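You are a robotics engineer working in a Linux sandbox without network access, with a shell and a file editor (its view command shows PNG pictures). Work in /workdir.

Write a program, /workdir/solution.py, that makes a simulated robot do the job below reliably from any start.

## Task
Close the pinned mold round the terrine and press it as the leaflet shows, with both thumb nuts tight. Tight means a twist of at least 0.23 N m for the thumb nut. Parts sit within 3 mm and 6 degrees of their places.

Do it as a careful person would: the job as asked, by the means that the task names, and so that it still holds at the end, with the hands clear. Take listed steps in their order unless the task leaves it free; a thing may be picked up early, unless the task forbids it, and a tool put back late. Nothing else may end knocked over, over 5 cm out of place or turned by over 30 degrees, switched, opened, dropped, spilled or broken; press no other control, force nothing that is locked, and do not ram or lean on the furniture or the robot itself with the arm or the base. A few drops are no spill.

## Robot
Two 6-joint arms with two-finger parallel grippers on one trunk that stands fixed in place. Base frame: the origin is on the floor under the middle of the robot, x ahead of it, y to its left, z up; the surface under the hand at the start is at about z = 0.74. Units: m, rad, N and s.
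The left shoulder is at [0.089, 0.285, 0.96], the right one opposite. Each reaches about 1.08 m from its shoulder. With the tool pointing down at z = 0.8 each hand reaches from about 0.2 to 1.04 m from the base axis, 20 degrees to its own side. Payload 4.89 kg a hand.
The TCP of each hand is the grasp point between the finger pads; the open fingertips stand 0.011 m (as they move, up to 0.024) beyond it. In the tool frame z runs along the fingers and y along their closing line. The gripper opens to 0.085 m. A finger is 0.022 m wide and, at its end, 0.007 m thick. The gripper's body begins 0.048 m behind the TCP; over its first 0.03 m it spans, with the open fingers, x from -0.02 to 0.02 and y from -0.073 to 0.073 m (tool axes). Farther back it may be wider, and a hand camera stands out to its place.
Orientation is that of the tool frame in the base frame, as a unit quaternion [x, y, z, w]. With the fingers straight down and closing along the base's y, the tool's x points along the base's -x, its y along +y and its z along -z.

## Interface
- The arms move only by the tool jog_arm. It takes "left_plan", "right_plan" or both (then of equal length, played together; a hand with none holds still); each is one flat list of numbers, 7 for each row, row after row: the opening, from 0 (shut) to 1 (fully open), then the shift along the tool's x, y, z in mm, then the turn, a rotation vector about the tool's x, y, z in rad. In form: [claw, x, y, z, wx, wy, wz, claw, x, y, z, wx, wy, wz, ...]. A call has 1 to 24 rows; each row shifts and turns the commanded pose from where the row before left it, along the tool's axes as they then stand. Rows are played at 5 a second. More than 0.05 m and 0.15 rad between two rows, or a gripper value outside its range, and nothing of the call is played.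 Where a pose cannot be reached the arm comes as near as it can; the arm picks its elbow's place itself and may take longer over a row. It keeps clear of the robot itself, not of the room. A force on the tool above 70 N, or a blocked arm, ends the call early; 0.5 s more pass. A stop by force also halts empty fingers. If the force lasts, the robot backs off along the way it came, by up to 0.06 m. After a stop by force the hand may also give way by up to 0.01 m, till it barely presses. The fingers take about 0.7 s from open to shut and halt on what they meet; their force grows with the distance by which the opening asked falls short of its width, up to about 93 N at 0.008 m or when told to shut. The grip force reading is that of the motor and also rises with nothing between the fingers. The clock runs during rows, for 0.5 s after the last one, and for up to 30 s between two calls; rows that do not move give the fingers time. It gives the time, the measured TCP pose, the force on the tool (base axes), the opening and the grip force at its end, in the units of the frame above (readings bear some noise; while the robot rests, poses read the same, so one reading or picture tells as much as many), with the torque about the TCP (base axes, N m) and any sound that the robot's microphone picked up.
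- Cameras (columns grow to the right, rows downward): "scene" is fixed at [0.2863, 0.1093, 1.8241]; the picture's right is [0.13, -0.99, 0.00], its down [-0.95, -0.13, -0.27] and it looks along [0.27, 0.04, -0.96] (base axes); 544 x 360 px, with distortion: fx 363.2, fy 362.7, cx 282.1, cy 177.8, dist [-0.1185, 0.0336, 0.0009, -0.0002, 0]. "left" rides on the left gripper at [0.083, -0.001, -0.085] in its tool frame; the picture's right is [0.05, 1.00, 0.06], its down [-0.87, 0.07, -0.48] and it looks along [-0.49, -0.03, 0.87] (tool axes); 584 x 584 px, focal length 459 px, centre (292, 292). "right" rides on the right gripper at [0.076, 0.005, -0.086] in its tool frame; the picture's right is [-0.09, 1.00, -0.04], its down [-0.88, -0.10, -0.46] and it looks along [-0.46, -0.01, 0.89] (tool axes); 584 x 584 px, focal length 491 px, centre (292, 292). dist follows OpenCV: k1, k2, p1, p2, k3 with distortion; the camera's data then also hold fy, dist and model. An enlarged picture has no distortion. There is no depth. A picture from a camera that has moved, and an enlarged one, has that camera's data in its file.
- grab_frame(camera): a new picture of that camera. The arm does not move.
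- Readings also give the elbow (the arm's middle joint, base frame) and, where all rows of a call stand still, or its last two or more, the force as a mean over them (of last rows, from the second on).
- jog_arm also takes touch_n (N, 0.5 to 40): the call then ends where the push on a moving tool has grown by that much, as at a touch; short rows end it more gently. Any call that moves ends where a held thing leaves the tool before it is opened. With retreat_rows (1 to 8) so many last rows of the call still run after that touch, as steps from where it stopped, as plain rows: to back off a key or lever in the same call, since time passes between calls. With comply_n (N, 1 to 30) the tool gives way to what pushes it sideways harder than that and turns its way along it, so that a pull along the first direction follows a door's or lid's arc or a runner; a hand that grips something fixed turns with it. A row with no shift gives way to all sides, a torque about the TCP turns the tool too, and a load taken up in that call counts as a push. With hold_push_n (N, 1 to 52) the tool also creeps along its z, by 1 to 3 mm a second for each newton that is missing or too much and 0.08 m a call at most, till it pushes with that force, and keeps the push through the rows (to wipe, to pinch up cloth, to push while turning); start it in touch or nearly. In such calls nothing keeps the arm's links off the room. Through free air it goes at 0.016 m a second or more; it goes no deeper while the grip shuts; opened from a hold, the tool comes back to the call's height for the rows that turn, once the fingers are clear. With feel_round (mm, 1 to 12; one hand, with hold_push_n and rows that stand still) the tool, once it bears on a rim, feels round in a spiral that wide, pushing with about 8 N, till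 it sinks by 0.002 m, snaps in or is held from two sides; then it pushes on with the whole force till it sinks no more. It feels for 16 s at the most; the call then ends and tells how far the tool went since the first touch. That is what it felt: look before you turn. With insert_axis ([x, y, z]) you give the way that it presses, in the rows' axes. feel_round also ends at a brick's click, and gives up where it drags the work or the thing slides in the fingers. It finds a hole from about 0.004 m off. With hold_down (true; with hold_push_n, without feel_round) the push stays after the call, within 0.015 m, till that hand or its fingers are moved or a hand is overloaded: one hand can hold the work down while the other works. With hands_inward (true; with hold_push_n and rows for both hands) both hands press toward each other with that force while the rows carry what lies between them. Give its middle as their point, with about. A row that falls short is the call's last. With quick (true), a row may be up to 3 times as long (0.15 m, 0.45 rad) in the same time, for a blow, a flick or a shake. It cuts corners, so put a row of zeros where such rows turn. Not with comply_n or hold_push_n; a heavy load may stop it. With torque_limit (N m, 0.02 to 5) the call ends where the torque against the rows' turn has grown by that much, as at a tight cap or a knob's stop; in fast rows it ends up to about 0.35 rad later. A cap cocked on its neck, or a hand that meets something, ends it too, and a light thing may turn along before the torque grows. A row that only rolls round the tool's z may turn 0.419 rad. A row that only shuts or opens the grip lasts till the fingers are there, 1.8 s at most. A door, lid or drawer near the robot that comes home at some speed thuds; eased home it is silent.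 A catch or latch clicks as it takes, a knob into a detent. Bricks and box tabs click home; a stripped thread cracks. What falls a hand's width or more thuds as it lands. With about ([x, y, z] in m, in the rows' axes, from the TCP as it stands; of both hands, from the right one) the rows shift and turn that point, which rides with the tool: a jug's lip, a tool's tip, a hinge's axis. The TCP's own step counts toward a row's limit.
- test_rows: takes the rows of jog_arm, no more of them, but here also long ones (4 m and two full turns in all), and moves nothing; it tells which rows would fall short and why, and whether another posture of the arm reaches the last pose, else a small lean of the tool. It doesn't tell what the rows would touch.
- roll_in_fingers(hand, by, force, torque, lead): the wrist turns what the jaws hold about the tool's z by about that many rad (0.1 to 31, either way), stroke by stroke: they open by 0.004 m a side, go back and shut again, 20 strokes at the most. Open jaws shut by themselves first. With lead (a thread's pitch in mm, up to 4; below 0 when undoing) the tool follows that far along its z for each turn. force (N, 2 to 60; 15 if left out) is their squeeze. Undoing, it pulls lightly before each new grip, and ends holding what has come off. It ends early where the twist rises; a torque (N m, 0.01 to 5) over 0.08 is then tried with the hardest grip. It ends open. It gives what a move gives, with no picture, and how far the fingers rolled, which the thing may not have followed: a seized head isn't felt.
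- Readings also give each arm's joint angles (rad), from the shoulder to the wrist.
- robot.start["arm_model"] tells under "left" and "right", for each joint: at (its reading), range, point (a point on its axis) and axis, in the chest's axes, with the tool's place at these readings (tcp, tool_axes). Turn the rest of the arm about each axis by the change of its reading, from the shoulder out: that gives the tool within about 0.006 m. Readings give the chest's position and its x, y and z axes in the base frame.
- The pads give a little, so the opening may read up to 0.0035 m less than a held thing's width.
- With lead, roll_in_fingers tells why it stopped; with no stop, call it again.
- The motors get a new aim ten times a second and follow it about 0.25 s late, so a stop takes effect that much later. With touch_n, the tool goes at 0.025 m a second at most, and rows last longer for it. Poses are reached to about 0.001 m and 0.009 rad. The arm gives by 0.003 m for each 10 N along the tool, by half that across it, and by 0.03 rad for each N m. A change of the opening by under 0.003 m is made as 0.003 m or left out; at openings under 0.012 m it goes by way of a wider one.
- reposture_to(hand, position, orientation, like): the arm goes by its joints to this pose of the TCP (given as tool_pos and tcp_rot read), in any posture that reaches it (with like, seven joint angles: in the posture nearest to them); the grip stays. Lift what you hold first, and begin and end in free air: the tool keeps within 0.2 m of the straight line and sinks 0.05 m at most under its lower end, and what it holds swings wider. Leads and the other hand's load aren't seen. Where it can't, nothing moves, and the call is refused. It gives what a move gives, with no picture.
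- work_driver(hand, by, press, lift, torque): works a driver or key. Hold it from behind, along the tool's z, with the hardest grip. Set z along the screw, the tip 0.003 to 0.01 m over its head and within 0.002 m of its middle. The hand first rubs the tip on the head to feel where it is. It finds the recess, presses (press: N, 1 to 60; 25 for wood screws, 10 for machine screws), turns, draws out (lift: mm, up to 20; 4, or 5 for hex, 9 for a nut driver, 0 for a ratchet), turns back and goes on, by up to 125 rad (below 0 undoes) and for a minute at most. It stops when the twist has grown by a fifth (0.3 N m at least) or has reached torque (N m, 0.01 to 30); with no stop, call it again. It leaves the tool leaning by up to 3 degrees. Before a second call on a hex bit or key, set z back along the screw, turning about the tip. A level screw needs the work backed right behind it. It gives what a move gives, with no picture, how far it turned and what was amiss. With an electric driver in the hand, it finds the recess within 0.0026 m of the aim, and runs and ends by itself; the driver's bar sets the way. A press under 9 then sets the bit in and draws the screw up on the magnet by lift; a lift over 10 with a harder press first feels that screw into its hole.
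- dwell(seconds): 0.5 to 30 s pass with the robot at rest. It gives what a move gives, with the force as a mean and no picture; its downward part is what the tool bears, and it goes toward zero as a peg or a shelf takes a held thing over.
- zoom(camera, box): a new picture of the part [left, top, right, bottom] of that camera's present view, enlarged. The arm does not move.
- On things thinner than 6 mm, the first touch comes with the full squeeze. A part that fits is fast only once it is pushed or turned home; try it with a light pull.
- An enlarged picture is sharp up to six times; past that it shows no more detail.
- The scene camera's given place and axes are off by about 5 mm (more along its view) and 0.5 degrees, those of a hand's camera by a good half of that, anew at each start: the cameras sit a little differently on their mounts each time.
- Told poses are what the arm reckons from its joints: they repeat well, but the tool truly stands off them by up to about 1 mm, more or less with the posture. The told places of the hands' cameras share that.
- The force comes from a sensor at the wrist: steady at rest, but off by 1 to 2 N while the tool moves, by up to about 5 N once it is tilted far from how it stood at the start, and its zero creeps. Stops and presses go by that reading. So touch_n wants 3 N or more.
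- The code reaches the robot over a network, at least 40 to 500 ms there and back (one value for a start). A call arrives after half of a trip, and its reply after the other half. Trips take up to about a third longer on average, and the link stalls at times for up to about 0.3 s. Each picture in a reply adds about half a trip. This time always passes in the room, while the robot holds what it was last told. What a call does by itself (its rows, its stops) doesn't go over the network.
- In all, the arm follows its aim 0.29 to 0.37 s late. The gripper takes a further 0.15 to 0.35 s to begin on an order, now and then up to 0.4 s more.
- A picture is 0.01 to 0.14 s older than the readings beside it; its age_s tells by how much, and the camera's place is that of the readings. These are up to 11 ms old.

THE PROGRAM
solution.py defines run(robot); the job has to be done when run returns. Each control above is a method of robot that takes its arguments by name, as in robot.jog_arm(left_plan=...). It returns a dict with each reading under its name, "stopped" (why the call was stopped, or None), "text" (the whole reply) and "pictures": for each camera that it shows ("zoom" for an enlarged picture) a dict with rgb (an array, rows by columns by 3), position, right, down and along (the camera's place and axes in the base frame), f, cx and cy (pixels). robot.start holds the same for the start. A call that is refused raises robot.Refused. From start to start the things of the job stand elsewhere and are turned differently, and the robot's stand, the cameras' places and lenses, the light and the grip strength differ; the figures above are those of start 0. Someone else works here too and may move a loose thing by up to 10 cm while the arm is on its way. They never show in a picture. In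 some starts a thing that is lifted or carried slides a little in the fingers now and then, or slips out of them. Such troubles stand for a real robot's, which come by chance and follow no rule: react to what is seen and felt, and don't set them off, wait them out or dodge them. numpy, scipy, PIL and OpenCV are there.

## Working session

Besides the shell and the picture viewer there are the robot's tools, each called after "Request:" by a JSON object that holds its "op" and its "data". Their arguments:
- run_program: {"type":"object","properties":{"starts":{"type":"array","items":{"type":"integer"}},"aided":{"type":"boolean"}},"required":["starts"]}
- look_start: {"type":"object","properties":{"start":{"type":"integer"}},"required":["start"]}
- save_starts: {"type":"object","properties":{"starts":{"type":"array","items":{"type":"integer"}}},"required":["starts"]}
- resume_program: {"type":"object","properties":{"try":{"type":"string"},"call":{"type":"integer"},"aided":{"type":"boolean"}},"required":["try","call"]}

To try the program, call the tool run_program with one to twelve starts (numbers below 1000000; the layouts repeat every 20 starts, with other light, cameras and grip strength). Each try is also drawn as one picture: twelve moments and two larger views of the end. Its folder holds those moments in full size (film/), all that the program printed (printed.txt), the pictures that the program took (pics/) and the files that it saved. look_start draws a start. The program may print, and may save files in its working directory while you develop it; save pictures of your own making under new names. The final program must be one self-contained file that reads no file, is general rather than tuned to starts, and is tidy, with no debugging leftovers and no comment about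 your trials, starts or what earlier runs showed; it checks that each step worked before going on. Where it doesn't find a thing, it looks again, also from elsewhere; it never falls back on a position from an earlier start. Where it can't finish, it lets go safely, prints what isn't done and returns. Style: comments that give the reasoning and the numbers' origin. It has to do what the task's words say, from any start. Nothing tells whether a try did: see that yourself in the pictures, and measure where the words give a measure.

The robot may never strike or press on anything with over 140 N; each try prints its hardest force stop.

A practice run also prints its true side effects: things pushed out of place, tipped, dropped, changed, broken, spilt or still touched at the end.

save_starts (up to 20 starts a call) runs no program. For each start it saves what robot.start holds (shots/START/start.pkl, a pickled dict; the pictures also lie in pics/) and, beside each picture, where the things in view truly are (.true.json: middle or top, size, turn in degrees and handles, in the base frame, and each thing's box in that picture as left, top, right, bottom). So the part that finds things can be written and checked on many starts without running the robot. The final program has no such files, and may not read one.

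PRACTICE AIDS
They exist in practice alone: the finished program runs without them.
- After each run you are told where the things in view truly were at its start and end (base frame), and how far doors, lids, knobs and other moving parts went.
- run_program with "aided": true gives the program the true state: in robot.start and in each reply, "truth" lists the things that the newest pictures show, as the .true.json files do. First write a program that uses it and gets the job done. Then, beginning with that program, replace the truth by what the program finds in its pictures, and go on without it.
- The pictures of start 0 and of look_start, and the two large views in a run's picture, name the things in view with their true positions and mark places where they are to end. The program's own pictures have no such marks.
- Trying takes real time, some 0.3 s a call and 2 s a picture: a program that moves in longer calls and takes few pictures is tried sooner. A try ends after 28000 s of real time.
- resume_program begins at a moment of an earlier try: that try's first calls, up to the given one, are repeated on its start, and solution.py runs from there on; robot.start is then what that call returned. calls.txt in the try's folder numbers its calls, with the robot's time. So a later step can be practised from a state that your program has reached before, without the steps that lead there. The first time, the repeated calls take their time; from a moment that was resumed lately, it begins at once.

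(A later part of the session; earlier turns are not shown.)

Request:
{"op": "run_program", "data": {"starts": [20,21,22,23], "aided": true}}

```text
start 20: the program ran to its end; ended at 81 s after 47 calls; force stops 0; side effects: none; picture: runs/007_start20/film.png
truly, at the start (base frame, m): terrine press base middle [0.47, 0.104, 0.814], turned -139.0 degrees; pork terrine middle [0.623, -0.177, 0.77], turned 174.0 degrees; long mold wall middle [0.57, 0.409, 0.772], turned -79.0 degrees; long mold wall middle [0.609, 0.431, 0.772], turned -79.0 degrees; short mold wall middle [0.766, 0.391, 0.772], turned -98.0 degrees; short mold wall middle [0.501, 0.404, 0.772], turned -146.0 degrees; mold pin middle [0.825, 0.207, 0.791], turned -88.0 degrees; mold pin middle [0.827, 0.165, 0.791], turned -88.0 degrees; mold pin middle [0.829, 0.123, 0.791], turned -88.0 degrees; mold pin middle [0.831, 0.081, 0.791], turned -88.0 degrees; pressing plate middle [0.819, -0.198, 0.76], turned -78.0 degrees; press bar middle [0.717, 0.192, 0.746], turned -87.0 degrees; press spacer middle [0.777, -0.032, 0.746], turned 130.0 degrees; press spacer middle [0.949, -0.171, 0.746], turned -94.0 degrees; thumb nut middle [0.718, -0.071, 0.749], turned -112.0 degrees; thumb nut middle [0.8, 0.435, 0.749], turned -102.0 degrees
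truly, at the end (base frame, m): terrine press base middle [0.47, 0.104, 0.814], turned -139.0 degrees; pork terrine middle [0.623, -0.177, 0.77], turned 174.0 degrees; long mold wall middle [0.57, 0.409, 0.772], turned -79.0 degrees; long mold wall middle [0.609, 0.431, 0.772], turned -79.0 degrees; short mold wall middle [0.766, 0.391, 0.772], turned -98.0 degrees; short mold wall middle [0.501, 0.404, 0.772], turned -146.0 degrees; mold pin middle [0.825, 0.207, 0.791], turned -88.0 degrees; mold pin middle [0.827, 0.165, 0.791], turned -88.0 degrees; mold pin middle [0.829, 0.123, 0.791], turned -88.0 degrees; mold pin middle [0.831, 0.081, 0.791], turned -88.0 degrees; pressing plate middle [0.819, -0.198, 0.76], turned -78.0 degrees; press bar middle [0.717, 0.192, 0.746], turned -87.0 degrees; press spacer middle [0.777, -0.032, 0.746], turned 130.0 degrees; press spacer middle [0.949, -0.171, 0.746], turned -94.0 degrees; thumb nut middle [0.718, -0.071, 0.749], turned -112.0 degrees; thumb nut middle [0.8, 0.435, 0.749], turned -102.0 degrees
None [0.2995, 0.7799, 1.0597] [0.2988, -0.7792, 1.0609]
short left [0.45322484 0.06522162 1.11426228] [-0.00012484 -0.00082162 -0.00406228]
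short right [0.40511685 0.11098001 1.10392902] [ 0.00258315 -0.00028001 -0.00342902]

start 21: the program ran to its end; ended at 72 s after 47 calls; force stops 0; side effects: none; picture: runs/007_start21/film.png
truly, at the start (base frame, m): terrine press base middle [0.447, -0.017, 0.825], turned 177.0 degrees; pork terrine middle [0.769, -0.442, 0.775], turned -14.0 degrees; long mold wall middle [0.517, 0.284, 0.782], turned -106.0 degrees; long mold wall middle [0.622, 0.218, 0.782], turned -93.0 degrees; short mold wall middle [0.833, 0.277, 0.782], turned -145.0 degrees; short mold wall middle [0.697, 0.227, 0.782], turned -60.0 degrees; mold pin middle [0.784, -0.022, 0.801], turned -93.0 degrees; mold pin middle [0.782, -0.065, 0.801], turned -93.0 degrees; mold pin middle [0.78, -0.108, 0.801], turned -93.0 degrees; mold pin middle [0.778, -0.15, 0.801], turned -93.0 degrees; pressing plate middle [0.447, -0.264, 0.777], turned -50.0 degrees; press bar middle [0.695, -0.002, 0.755], turned -95.0 degrees; press spacer middle [0.608, -0.139, 0.755], turned -114.0 degrees; press spacer middle [0.687, -0.277, 0.755], turned -53.0 degrees; thumb nut middle [0.769, -0.309, 0.758], turned 20.0 degrees; thumb nut middle [0.448, 0.162, 0.758], turned -69.0 degrees
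truly, at the end (base frame, m): terrine press base middle [0.447, -0.017, 0.825], turned 177.0 degrees; pork terrine middle [0.769, -0.442, 0.775], turned -14.0 degrees; long mold wall middle [0.517, 0.284, 0.782], turned -106.0 degrees; long mold wall middle [0.622, 0.218, 0.782], turned -93.0 degrees; short mold wall middle [0.833, 0.277, 0.782], turned -145.0 degrees; short mold wall middle [0.697, 0.227, 0.782], turned -60.0 degrees; mold pin middle [0.784, -0.022, 0.801], turned -93.0 degrees; mold pin middle [0.782, -0.065, 0.801], turned -93.0 degrees; mold pin middle [0.78, -0.108, 0.801], turned -93.0 degrees; mold pin middle [0.778, -0.15, 0.801], turned -93.0 degrees; pressing plate middle [0.447, -0.264, 0.777], turned -50.0 degrees; press bar middle [0.695, -0.002, 0.755], turned -95.0 degrees; press spacer middle [0.608, -0.139, 0.755], turned -114.0 degrees; press spacer middle [0.687, -0.277, 0.755], turned -53.0 degrees; thumb nut middle [0.769, -0.309, 0.758], turned 20.0 degrees; thumb nut middle [0.448, 0.162, 0.758], turned -69.0 degrees
None [0.2996, 0.7791, 1.0606] [0.3007, -0.7805, 1.0593]
short left [ 0.37699133 -0.07256315  1.10163215] [ 0.00050867  0.00066315 -0.00333215]

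start 22: the program ran to its end; ended at 75 s after 51 calls; force stops 0; side effects: none; picture: runs/007_start22/film.png
truly, at the start (base frame, m): terrine press base middle [0.493, -0.095, 0.815], turned -104.0 degrees; pork terrine middle [0.554, -0.38, 0.77], turned -68.0 degrees; long mold wall middle [0.563, 0.183, 0.776], turned -73.0 degrees; long mold wall middle [0.713, 0.174, 0.776], turned -106.0 degrees; short mold wall middle [0.993, 0.097, 0.776], turned -170.0 degrees; short mold wall middle [0.732, -0.009, 0.776], turned 60.0 degrees; mold pin middle [0.901, -0.092, 0.794], turned -121.0 degrees; mold pin middle [0.881, -0.124, 0.794], turned -121.0 degrees; mold pin middle [0.861, -0.157, 0.794], turned -121.0 degrees; mold pin middle [0.842, -0.189, 0.794], turned -121.0 degrees; pressing plate middle [0.823, -0.518, 0.765], turned 109.0 degrees; press bar middle [0.788, -0.138, 0.752], turned -106.0 degrees; press spacer middle [0.708, -0.139, 0.752], turned -31.0 degrees; press spacer middle [0.746, 0.099, 0.752], turned 19.0 degrees; thumb nut middle [0.651, -0.175, 0.755], turned -138.0 degrees; thumb nut middle [0.746, 0.146, 0.755], turned 6.0 degrees
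truly, at the end (base frame, m): terrine press base middle [0.493, -0.095, 0.815], turned -104.0 degrees; pork terrine middle [0.554, -0.38, 0.77], turned -68.0 degrees; long mold wall middle [0.563, 0.183, 0.776], turned -73.0 degrees; long mold wall middle [0.713, 0.174, 0.776], turned -106.0 degrees; short mold wall middle [0.993, 0.097, 0.776], turned -170.0 degrees; short mold wall middle [0.732, -0.009, 0.776], turned 60.0 degrees; mold pin middle [0.901, -0.092, 0.794], turned -121.0 degrees; mold pin middle [0.881, -0.124, 0.794], turned -121.0 degrees; mold pin middle [0.861, -0.157, 0.794], turned -121.0 degrees; mold pin middle [0.842, -0.189, 0.794], turned -121.0 degrees; pressing plate middle [0.823, -0.518, 0.765], turned 109.0 degrees; press bar middle [0.788, -0.138, 0.752], turned -106.0 degrees; press spacer middle [0.708, -0.139, 0.752], turned -31.0 degrees; press spacer middle [0.746, 0.099, 0.752], turned 19.0 degrees; thumb nut middle [0.651, -0.175, 0.755], turned -138.0 degrees; thumb nut middle [0.746, 0.146, 0.755], turned 6.0 degrees
None [0.299, 0.7792, 1.0597] [0.3004, -0.7808, 1.0599]
short left [ 0.47180435 -0.12416127  1.11779282] [ 0.00489565  0.00096127 -0.00649282]
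short left [0.99664661 0.07631904 0.957     ] [-1.01146612e-01  3.34809628e-02 -1.00000000e-04]
short left [0.3  0.78 1.06] [-0.0026 -0.0022 -0.0006]
short right [ 0.9545 -0.092   0.957 ] [-7.33e-02  2.52e-02  1.00e-04]

start 23: the program ran to its end; ended at 70 s after 49 calls; force stops 0; side effects: none; picture: runs/007_start23/film.png
truly, at the start (base frame, m): terrine press base middle [0.509, -0.118, 0.819], turned 177.0 degrees; pork terrine middle [0.466, -0.328, 0.781], turned -29.0 degrees; long mold wall middle [0.571, 0.292, 0.779], turned -83.0 degrees; long mold wall middle [0.664, 0.305, 0.779], turned -70.0 degrees; short mold wall middle [0.496, 0.257, 0.779], turned -104.0 degrees; short mold wall middle [0.591, 0.063, 0.779], turned 104.0 degrees; mold pin middle [0.766, 0.161, 0.797], turned -70.0 degrees; mold pin middle [0.781, 0.124, 0.797], turned -70.0 degrees; mold pin middle [0.795, 0.087, 0.797], turned -70.0 degrees; mold pin middle [0.808, 0.049, 0.797], turned -70.0 degrees; pressing plate middle [0.785, -0.306, 0.767], turned -162.0 degrees; press bar middle [0.706, -0.067, 0.754], turned -98.0 degrees; press spacer middle [0.668, 0.039, 0.754], turned 54.0 degrees; press spacer middle [0.899, -0.278, 0.754], turned -108.0 degrees; thumb nut middle [0.813, -0.18, 0.757], turned -160.0 degrees; thumb nut middle [0.746, 0.287, 0.757], turned 113.0 degrees
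truly, at the end (base frame, m): terrine press base middle [0.509, -0.118, 0.819], turned 177.0 degrees; pork terrine middle [0.466, -0.328, 0.781], turned -29.0 degrees; long mold wall middle [0.571, 0.292, 0.779], turned -83.0 degrees; long mold wall middle [0.664, 0.305, 0.779], turned -70.0 degrees; short mold wall middle [0.496, 0.257, 0.779], turned -104.0 degrees; short mold wall middle [0.591, 0.063, 0.779], turned 104.0 degrees; mold pin middle [0.766, 0.161, 0.797], turned -70.0 degrees; mold pin middle [0.781, 0.124, 0.797], turned -70.0 degrees; mold pin middle [0.795, 0.087, 0.797], turned -70.0 degrees; mold pin middle [0.808, 0.049, 0.797], turned -70.0 degrees; pressing plate middle [0.785, -0.306, 0.767], turned -162.0 degrees; press bar middle [0.706, -0.067, 0.754], turned -98.0 degrees; press spacer middle [0.668, 0.039, 0.754], turned 54.0 degrees; press spacer middle [0.899, -0.278, 0.754], turned -108.0 degrees; thumb nut middle [0.813, -0.18, 0.757], turned -160.0 degrees; thumb nut middle [0.746, 0.287, 0.757], turned 113.0 degrees
None [0.2997, 0.7802, 1.0599] [0.2995, -0.7793, 1.0606]
short left [ 0.44011072 -0.14835341  1.10758965] [-0.00071072  0.00045341 -0.00388965]
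short right [ 0.948 -0.278  0.958] [-0.0091  0.0033 -0.0018]
```

```bash
cd /workdir; du -sh runs/*
```

```text
7.6M	runs/002_start0
11M	runs/003_start9
39M	runs/004_start9
7.2M	runs/005_start9
24M	runs/006_start9
40M	runs/007_start20
42M	runs/007_start21
42M	runs/007_start22
43M	runs/007_start23
```

Request:
{"op": "run_program", "data": {"starts": [24,25,26,27,28,29,30,31], "aided": true}}

```text
start 24: the program ran to its end; ended at 102 s after 51 calls; force stops 0; side effects: none; picture: runs/008_start24/film.png
truly, at the start (base frame, m): terrine press base middle [0.457, 0.057, 0.805], turned -152.0 degrees; pork terrine middle [0.492, -0.161, 0.767], turned 133.0 degrees; long mold wall middle [0.503, 0.345, 0.767], turned -43.0 degrees; long mold wall middle [0.649, 0.322, 0.767], turned -95.0 degrees; short mold wall middle [0.691, 0.303, 0.767], turned 8.0 degrees; short mold wall middle [0.833, 0.4, 0.767], turned 87.0 degrees; mold pin middle [0.794, 0.083, 0.784], turned -88.0 degrees; mold pin middle [0.795, 0.045, 0.784], turned -88.0 degrees; mold pin middle [0.796, 0.007, 0.784], turned -88.0 degrees; mold pin middle [0.797, -0.031, 0.784], turned -88.0 degrees; pressing plate middle [0.704, -0.318, 0.755], turned -100.0 degrees; press bar middle [0.638, 0.05, 0.743], turned -82.0 degrees; press spacer middle [0.693, 0.041, 0.743], turned -99.0 degrees; press spacer middle [0.778, -0.089, 0.743], turned -84.0 degrees; thumb nut middle [0.737, 0.237, 0.745], turned 73.0 degrees; thumb nut middle [0.897, -0.286, 0.745], turned 50.0 degrees
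truly, at the end (base frame, m): terrine press base middle [0.457, 0.057, 0.805], turned -152.0 degrees; pork terrine middle [0.492, -0.161, 0.767], turned 133.0 degrees; long mold wall middle [0.503, 0.345, 0.767], turned -43.0 degrees; long mold wall middle [0.649, 0.322, 0.767], turned -95.0 degrees; short mold wall middle [0.691, 0.303, 0.767], turned 8.0 degrees; short mold wall middle [0.833, 0.4, 0.767], turned 87.0 degrees; mold pin middle [0.794, 0.083, 0.784], turned -88.0 degrees; mold pin middle [0.795, 0.045, 0.784], turned -88.0 degrees; mold pin middle [0.796, 0.007, 0.784], turned -88.0 degrees; mold pin middle [0.797, -0.031, 0.784], turned -88.0 degrees; pressing plate middle [0.704, -0.318, 0.755], turned -100.0 degrees; press bar middle [0.638, 0.05, 0.743], turned -82.0 degrees; press spacer middle [0.693, 0.041, 0.743], turned -99.0 degrees; press spacer middle [0.778, -0.089, 0.743], turned -84.0 degrees; thumb nut middle [0.737, 0.237, 0.745], turned 73.0 degrees; thumb nut middle [0.897, -0.286, 0.745], turned 50.0 degrees
None [0.2998, 0.7794, 1.0594] [0.3003, -0.7803, 1.0601]
short left [0.40207504 0.03023357 1.102743  ] [ 2.49598505e-05  1.66429935e-04 -4.14300300e-03]
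short left [0.3  0.78 1.06] [ 0.     -0.0006 -0.0031]

start 25: the program ran to its end; ended at 90 s after 49 calls; force stops 0; side effects: none; picture: runs/008_start25/film.png
truly, at the start (base frame, m): terrine press base middle [0.46, -0.04, 0.802], turned 90.0 degrees; pork terrine middle [0.421, -0.412, 0.763], turned -18.0 degrees; long mold wall middle [0.419, 0.31, 0.764], turned -81.0 degrees; long mold wall middle [0.547, 0.228, 0.764], turned -86.0 degrees; short mold wall middle [0.706, 0.172, 0.764], turned -85.0 degrees; short mold wall middle [0.656, 0.245, 0.764], turned -68.0 degrees; mold pin middle [0.759, 0.066, 0.781], turned -96.0 degrees; mold pin middle [0.755, 0.028, 0.781], turned -96.0 degrees; mold pin middle [0.749, -0.01, 0.781], turned -96.0 degrees; mold pin middle [0.747, -0.048, 0.781], turned -96.0 degrees; pressing plate middle [0.631, -0.343, 0.752], turned -98.0 degrees; press bar middle [0.685, -0.043, 0.74], turned -84.0 degrees; press spacer middle [0.557, -0.122, 0.74], turned -121.0 degrees; press spacer middle [0.834, 0.231, 0.74], turned -19.0 degrees; thumb nut middle [0.725, -0.261, 0.742], turned 65.0 degrees; thumb nut middle [0.78, -0.4, 0.742], turned 81.0 degrees
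truly, at the end (base frame, m): terrine press base middle [0.46, -0.04, 0.802], turned 90.0 degrees; pork terrine middle [0.421, -0.412, 0.763], turned -18.0 degrees; long mold wall middle [0.419, 0.31, 0.764], turned -81.0 degrees; long mold wall middle [0.547, 0.228, 0.764], turned -86.0 degrees; short mold wall middle [0.706, 0.172, 0.764], turned -85.0 degrees; short mold wall middle [0.656, 0.245, 0.764], turned -68.0 degrees; mold pin middle [0.759, 0.066, 0.781], turned -96.0 degrees; mold pin middle [0.755, 0.028, 0.781], turned -96.0 degrees; mold pin middle [0.749, -0.01, 0.781], turned -96.0 degrees; mold pin middle [0.747, -0.048, 0.781], turned -96.0 degrees; pressing plate middle [0.631, -0.343, 0.752], turned -98.0 degrees; press bar middle [0.685, -0.043, 0.74], turned -84.0 degrees; press spacer middle [0.557, -0.122, 0.74], turned -121.0 degrees; press spacer middle [0.834, 0.231, 0.74], turned -19.0 degrees; thumb nut middle [0.725, -0.261, 0.742], turned 65.0 degrees; thumb nut middle [0.78, -0.4, 0.742], turned 81.0 degrees
None [0.2987, 0.7789, 1.0592] [0.3004, -0.7798, 1.0602]
short left [ 0.42550726 -0.06349674  1.1034583 ] [-0.00250726 -0.00030326 -0.0018583 ]

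start 26: the program ran to its end; ended at 99 s after 51 calls; force stops 0; side effects: none; picture: runs/008_start26/film.png
truly, at the start (base frame, m): terrine press base middle [0.559, -0.058, 0.817], turned -87.0 degrees; pork terrine middle [0.799, -0.429, 0.769], turned -174.0 degrees; long mold wall middle [0.519, 0.242, 0.776], turned -86.0 degrees; long mold wall middle [0.615, 0.226, 0.776], turned -98.0 degrees; short mold wall middle [0.692, 0.32, 0.776], turned 151.0 degrees; short mold wall middle [0.34, -0.007, 0.776], turned 136.0 degrees; mold pin middle [0.75, -0.03, 0.795], turned -91.0 degrees; mold pin middle [0.75, -0.072, 0.795], turned -91.0 degrees; mold pin middle [0.749, -0.113, 0.795], turned -91.0 degrees; mold pin middle [0.749, -0.155, 0.795], turned -91.0 degrees; pressing plate middle [0.653, -0.405, 0.764], turned 83.0 degrees; press bar middle [0.692, 0.01, 0.75], turned -101.0 degrees; press spacer middle [0.827, -0.315, 0.75], turned -82.0 degrees; press spacer middle [0.75, 0.018, 0.75], turned 82.0 degrees; thumb nut middle [0.727, -0.246, 0.753], turned -13.0 degrees; thumb nut middle [0.803, 0.242, 0.753], turned -21.0 degrees
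truly, at the end (base frame, m): terrine press base middle [0.559, -0.058, 0.817], turned -87.0 degrees; pork terrine middle [0.799, -0.429, 0.769], turned -174.0 degrees; long mold wall middle [0.519, 0.242, 0.776], turned -86.0 degrees; long mold wall middle [0.615, 0.226, 0.776], turned -98.0 degrees; short mold wall middle [0.692, 0.32, 0.776], turned 151.0 degrees; short mold wall middle [0.34, -0.007, 0.776], turned 136.0 degrees; mold pin middle [0.75, -0.03, 0.795], turned -91.0 degrees; mold pin middle [0.75, -0.072, 0.795], turned -91.0 degrees; mold pin middle [0.749, -0.113, 0.795], turned -91.0 degrees; mold pin middle [0.749, -0.155, 0.795], turned -91.0 degrees; pressing plate middle [0.653, -0.405, 0.764], turned 83.0 degrees; press bar middle [0.692, 0.01, 0.75], turned -101.0 degrees; press spacer middle [0.827, -0.315, 0.75], turned -82.0 degrees; press spacer middle [0.75, 0.018, 0.75], turned 82.0 degrees; thumb nut middle [0.727, -0.246, 0.753], turned -13.0 degrees; thumb nut middle [0.803, 0.242, 0.753], turned -21.0 degrees
None [0.2987, 0.7798, 1.0602] [0.2996, -0.7807, 1.0604]
short left [ 0.54830686 -0.09496875  1.12044663] [ 0.00209314  0.00096875 -0.00414663]
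short left [0.3  0.78 1.06] [0.0021 0.0015 0.0024]

start 27: the program ran to its end; ended at 77 s after 51 calls; force stops 0; side effects: none; picture: runs/008_start27/film.png
truly, at the start (base frame, m): terrine press base middle [0.478, 0.06, 0.807], turned 169.0 degrees; pork terrine middle [0.574, -0.195, 0.765], turned -139.0 degrees; long mold wall middle [0.577, 0.282, 0.765], turned -97.0 degrees; long mold wall middle [0.629, 0.35, 0.765], turned -76.0 degrees; short mold wall middle [0.401, 0.244, 0.765], turned -7.0 degrees; short mold wall middle [0.755, 0.29, 0.765], turned -53.0 degrees; mold pin middle [0.793, 0.088, 0.784], turned -91.0 degrees; mold pin middle [0.791, 0.045, 0.784], turned -91.0 degrees; mold pin middle [0.79, 0.003, 0.784], turned -91.0 degrees; mold pin middle [0.789, -0.039, 0.784], turned -91.0 degrees; pressing plate middle [0.757, -0.281, 0.752], turned -97.0 degrees; press bar middle [0.696, -0.004, 0.739], turned -74.0 degrees; press spacer middle [0.702, 0.234, 0.739], turned 15.0 degrees; press spacer middle [0.796, -0.166, 0.739], turned 175.0 degrees; thumb nut middle [0.826, 0.344, 0.741], turned -143.0 degrees; thumb nut middle [0.904, -0.32, 0.741], turned -118.0 degrees
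truly, at the end (base frame, m): terrine press base middle [0.478, 0.06, 0.807], turned 169.0 degrees; pork terrine middle [0.574, -0.195, 0.765], turned -139.0 degrees; long mold wall middle [0.577, 0.282, 0.765], turned -97.0 degrees; long mold wall middle [0.629, 0.35, 0.765], turned -76.0 degrees; short mold wall middle [0.401, 0.244, 0.765], turned -7.0 degrees; short mold wall middle [0.755, 0.29, 0.765], turned -53.0 degrees; mold pin middle [0.793, 0.088, 0.784], turned -91.0 degrees; mold pin middle [0.791, 0.045, 0.784], turned -91.0 degrees; mold pin middle [0.79, 0.003, 0.784], turned -91.0 degrees; mold pin middle [0.789, -0.039, 0.784], turned -91.0 degrees; pressing plate middle [0.757, -0.281, 0.752], turned -97.0 degrees; press bar middle [0.696, -0.004, 0.739], turned -74.0 degrees; press spacer middle [0.702, 0.234, 0.739], turned 15.0 degrees; press spacer middle [0.796, -0.166, 0.739], turned 175.0 degrees; thumb nut middle [0.826, 0.344, 0.741], turned -143.0 degrees; thumb nut middle [0.904, -0.32, 0.741], turned -118.0 degrees
None [0.299, 0.781, 1.0589] [0.3008, -0.7796, 1.0606]
short right [0.44415583 0.08930883 1.09840731] [-0.00425583  0.00079117 -0.00240731]

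start 28: the program ran to its end; ended at 83 s after 47 calls; force stops 0; side effects: none; picture: runs/008_start28/film.png
truly, at the start (base frame, m): terrine press base middle [0.482, -0.021, 0.819], turned -28.0 degrees; pork terrine middle [0.394, -0.312, 0.775], turned -20.0 degrees; long mold wall middle [0.572, 0.304, 0.777], turned -102.0 degrees; long mold wall middle [0.639, 0.298, 0.777], turned -109.0 degrees; short mold wall middle [0.433, 0.179, 0.777], turned 180.0 degrees; short mold wall middle [0.745, 0.382, 0.777], turned -70.0 degrees; mold pin middle [0.772, -0.036, 0.796], turned -106.0 degrees; mold pin middle [0.761, -0.078, 0.796], turned -106.0 degrees; mold pin middle [0.748, -0.117, 0.796], turned -106.0 degrees; mold pin middle [0.737, -0.158, 0.796], turned -106.0 degrees; pressing plate middle [0.67, -0.305, 0.764], turned -95.0 degrees; press bar middle [0.681, 0.026, 0.751], turned -93.0 degrees; press spacer middle [0.724, 0.281, 0.751], turned -136.0 degrees; press spacer middle [0.79, 0.091, 0.751], turned 40.0 degrees; thumb nut middle [0.863, 0.293, 0.753], turned 83.0 degrees; thumb nut middle [0.77, -0.269, 0.753], turned -125.0 degrees
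truly, at the end (base frame, m): terrine press base middle [0.482, -0.021, 0.819], turned -28.0 degrees; pork terrine middle [0.394, -0.312, 0.775], turned -20.0 degrees; long mold wall middle [0.572, 0.304, 0.777], turned -102.0 degrees; long mold wall middle [0.639, 0.298, 0.777], turned -109.0 degrees; short mold wall middle [0.433, 0.179, 0.777], turned 180.0 degrees; short mold wall middle [0.745, 0.382, 0.777], turned -70.0 degrees; mold pin middle [0.772, -0.036, 0.796], turned -106.0 degrees; mold pin middle [0.761, -0.078, 0.796], turned -106.0 degrees; mold pin middle [0.748, -0.117, 0.796], turned -106.0 degrees; mold pin middle [0.737, -0.158, 0.796], turned -106.0 degrees; pressing plate middle [0.67, -0.305, 0.764], turned -95.0 degrees; press bar middle [0.681, 0.026, 0.751], turned -93.0 degrees; press spacer middle [0.724, 0.281, 0.751], turned -136.0 degrees; press spacer middle [0.79, 0.091, 0.751], turned 40.0 degrees; thumb nut middle [0.863, 0.293, 0.753], turned 83.0 degrees; thumb nut middle [0.77, -0.269, 0.753], turned -125.0 degrees
None [0.2991, 0.7808, 1.0599] [0.2998, -0.7803, 1.0599]

start 29: the program ran to its end; ended at 80 s after 47 calls; force stops 0; side effects: none; picture: runs/008_start29/film.png
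truly, at the start (base frame, m): terrine press base middle [0.439, -0.003, 0.801], turned -160.0 degrees; pork terrine middle [0.432, -0.289, 0.754], turned 91.0 degrees; long mold wall middle [0.535, 0.287, 0.761], turned -100.0 degrees; long mold wall middle [0.598, 0.289, 0.761], turned -85.0 degrees; short mold wall middle [0.737, 0.288, 0.761], turned 61.0 degrees; short mold wall middle [0.36, 0.314, 0.761], turned -68.0 degrees; mold pin middle [0.734, 0.063, 0.779], turned -101.0 degrees; mold pin middle [0.728, 0.023, 0.779], turned -101.0 degrees; mold pin middle [0.721, -0.016, 0.779], turned -101.0 degrees; mold pin middle [0.713, -0.055, 0.779], turned -101.0 degrees; pressing plate middle [0.704, -0.283, 0.749], turned -72.0 degrees; press bar middle [0.643, 0.012, 0.736], turned -87.0 degrees; press spacer middle [0.83, -0.293, 0.736], turned 80.0 degrees; press spacer middle [0.56, -0.199, 0.736], turned -48.0 degrees; thumb nut middle [0.823, 0.22, 0.739], turned -134.0 degrees; thumb nut middle [0.367, 0.17, 0.739], turned -41.0 degrees
truly, at the end (base frame, m): terrine press base middle [0.439, -0.003, 0.801], turned -160.0 degrees; pork terrine middle [0.432, -0.289, 0.754], turned 91.0 degrees; long mold wall middle [0.535, 0.287, 0.761], turned -100.0 degrees; long mold wall middle [0.598, 0.289, 0.761], turned -85.0 degrees; short mold wall middle [0.737, 0.288, 0.761], turned 61.0 degrees; short mold wall middle [0.36, 0.314, 0.761], turned -68.0 degrees; mold pin middle [0.734, 0.063, 0.779], turned -101.0 degrees; mold pin middle [0.728, 0.023, 0.779], turned -101.0 degrees; mold pin middle [0.721, -0.016, 0.779], turned -101.0 degrees; mold pin middle [0.713, -0.055, 0.779], turned -101.0 degrees; pressing plate middle [0.704, -0.283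, 0.749], turned -72.0 degrees; press bar middle [0.643, 0.012, 0.736], turned -87.0 degrees; press spacer middle [0.83, -0.293, 0.736], turned 80.0 degrees; press spacer middle [0.56, -0.199, 0.736], turned -48.0 degrees; thumb nut middle [0.823, 0.22, 0.739], turned -134.0 degrees; thumb nut middle [0.367, 0.17, 0.739], turned -41.0 degrees
None [0.2996, 0.7805, 1.0601] [0.2989, -0.7798, 1.0602]
short left [ 0.37385658 -0.02577581  1.08722265] [-0.00125658 -0.00022419 -0.00442265]
short right [ 0.774 -0.016  0.94 ] [-0.0015  0.0026 -0.0006]
short right [ 0.3  -0.78  1.06] [ 0.0019 -0.0025 -0.0031]

start 30: the program ran to its end; ended at 78 s after 45 calls; force stops 0; side effects: none; picture: runs/008_start30/film.png
truly, at the start (base frame, m): terrine press base middle [0.51, -0.001, 0.797], turned -3.0 degrees; pork terrine middle [0.688, -0.352, 0.753], turned -112.0 degrees; long mold wall middle [0.647, 0.298, 0.76], turned -89.0 degrees; long mold wall middle [0.77, 0.282, 0.76], turned -128.0 degrees; short mold wall middle [0.754, 0.149, 0.76], turned -82.0 degrees; short mold wall middle [0.63, 0.142, 0.76], turned -3.0 degrees; mold pin middle [0.846, -0.042, 0.777], turned -98.0 degrees; mold pin middle [0.841, -0.079, 0.777], turned -98.0 degrees; mold pin middle [0.835, -0.116, 0.777], turned -98.0 degrees; mold pin middle [0.83, -0.154, 0.777], turned -98.0 degrees; pressing plate middle [0.433, -0.306, 0.754], turned -3.0 degrees; press bar middle [0.726, -0.066, 0.736], turned -68.0 degrees; press spacer middle [0.877, -0.302, 0.736], turned -164.0 degrees; press spacer middle [0.647, -0.255, 0.736], turned -104.0 degrees; thumb nut middle [0.854, 0.244, 0.739], turned 115.0 degrees; thumb nut middle [0.444, 0.213, 0.739], turned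 -125.0 degrees
truly, at the end (base frame, m): terrine press base middle [0.51, -0.001, 0.797], turned -3.0 degrees; pork terrine middle [0.688, -0.352, 0.753], turned -112.0 degrees; long mold wall middle [0.647, 0.298, 0.76], turned -89.0 degrees; long mold wall middle [0.77, 0.282, 0.76], turned -128.0 degrees; short mold wall middle [0.754, 0.149, 0.76], turned -82.0 degrees; short mold wall middle [0.63, 0.142, 0.76], turned -3.0 degrees; mold pin middle [0.846, -0.042, 0.777], turned -98.0 degrees; mold pin middle [0.841, -0.079, 0.777], turned -98.0 degrees; mold pin middle [0.835, -0.116, 0.777], turned -98.0 degrees; mold pin middle [0.83, -0.154, 0.777], turned -98.0 degrees; pressing plate middle [0.433, -0.306, 0.754], turned -3.0 degrees; press bar middle [0.726, -0.066, 0.736], turned -68.0 degrees; press spacer middle [0.877, -0.302, 0.736], turned -164.0 degrees; press spacer middle [0.647, -0.255, 0.736], turned -104.0 degrees; thumb nut middle [0.854, 0.244, 0.739], turned 115.0 degrees; thumb nut middle [0.444, 0.213, 0.739], turned -125.0 degrees
None [0.2997, 0.7797, 1.0609] [0.2991, -0.7806, 1.0593]
short left [ 0.44573269 -0.02130008  1.08855534] [-0.00103269 -0.00019992 -0.00465534]
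short right [ 0.8995 -0.042   0.94  ] [-0.0162 -0.0222 -0.0013]
short right [ 0.3  -0.78  1.06] [-0.0019  0.0034 -0.0025]

start 31: the program ran to its end; ended at 86 s after 47 calls; force stops 0; side effects: none; picture: runs/008_start31/film.png
truly, at the start (base frame, m): terrine press base middle [0.571, 0.022, 0.806], turned -99.0 degrees; pork terrine middle [0.435, -0.086, 0.762], turned -79.0 degrees; long mold wall middle [0.537, 0.271, 0.769], turned -74.0 degrees; long mold wall middle [0.619, 0.283, 0.769], turned -95.0 degrees; short mold wall middle [0.663, 0.335, 0.769], turned 0.0 degrees; short mold wall middle [0.678, 0.219, 0.769], turned -113.0 degrees; mold pin middle [0.758, 0.082, 0.786], turned -106.0 degrees; mold pin middle [0.748, 0.045, 0.786], turned -106.0 degrees; mold pin middle [0.738, 0.009, 0.786], turned -106.0 degrees; mold pin middle [0.727, -0.027, 0.786], turned -106.0 degrees; pressing plate middle [0.642, -0.389, 0.757], turned -97.0 degrees; press bar middle [0.669, 0.026, 0.745], turned -91.0 degrees; press spacer middle [0.83, -0.295, 0.745], turned 128.0 degrees; press spacer middle [0.78, -0.194, 0.745], turned -105.0 degrees; thumb nut middle [0.77, 0.187, 0.747], turned -85.0 degrees; thumb nut middle [0.811, 0.254, 0.747], turned -124.0 degrees
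truly, at the end (base frame, m): terrine press base middle [0.571, 0.022, 0.806], turned -99.0 degrees; pork terrine middle [0.435, -0.086, 0.762], turned -79.0 degrees; long mold wall middle [0.537, 0.271, 0.769], turned -74.0 degrees; long mold wall middle [0.619, 0.283, 0.769], turned -95.0 degrees; short mold wall middle [0.663, 0.335, 0.769], turned 0.0 degrees; short mold wall middle [0.678, 0.219, 0.769], turned -113.0 degrees; mold pin middle [0.758, 0.082, 0.786], turned -106.0 degrees; mold pin middle [0.748, 0.045, 0.786], turned -106.0 degrees; mold pin middle [0.738, 0.009, 0.786], turned -106.0 degrees; mold pin middle [0.727, -0.027, 0.786], turned -106.0 degrees; pressing plate middle [0.642, -0.389, 0.757], turned -97.0 degrees; press bar middle [0.669, 0.026, 0.745], turned -91.0 degrees; press spacer middle [0.83, -0.295, 0.745], turned 128.0 degrees; press spacer middle [0.78, -0.194, 0.745], turned -105.0 degrees; thumb nut middle [0.77, 0.187, 0.747], turned -85.0 degrees; thumb nut middle [0.811, 0.254, 0.747], turned -124.0 degrees
None [0.2988, 0.7796, 1.0605] [0.3003, -0.7803, 1.0601]
short left [0.52977596 0.01010405 1.10866014] [-1.75959138e-04  9.59519519e-05 -3.06013949e-03]
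```

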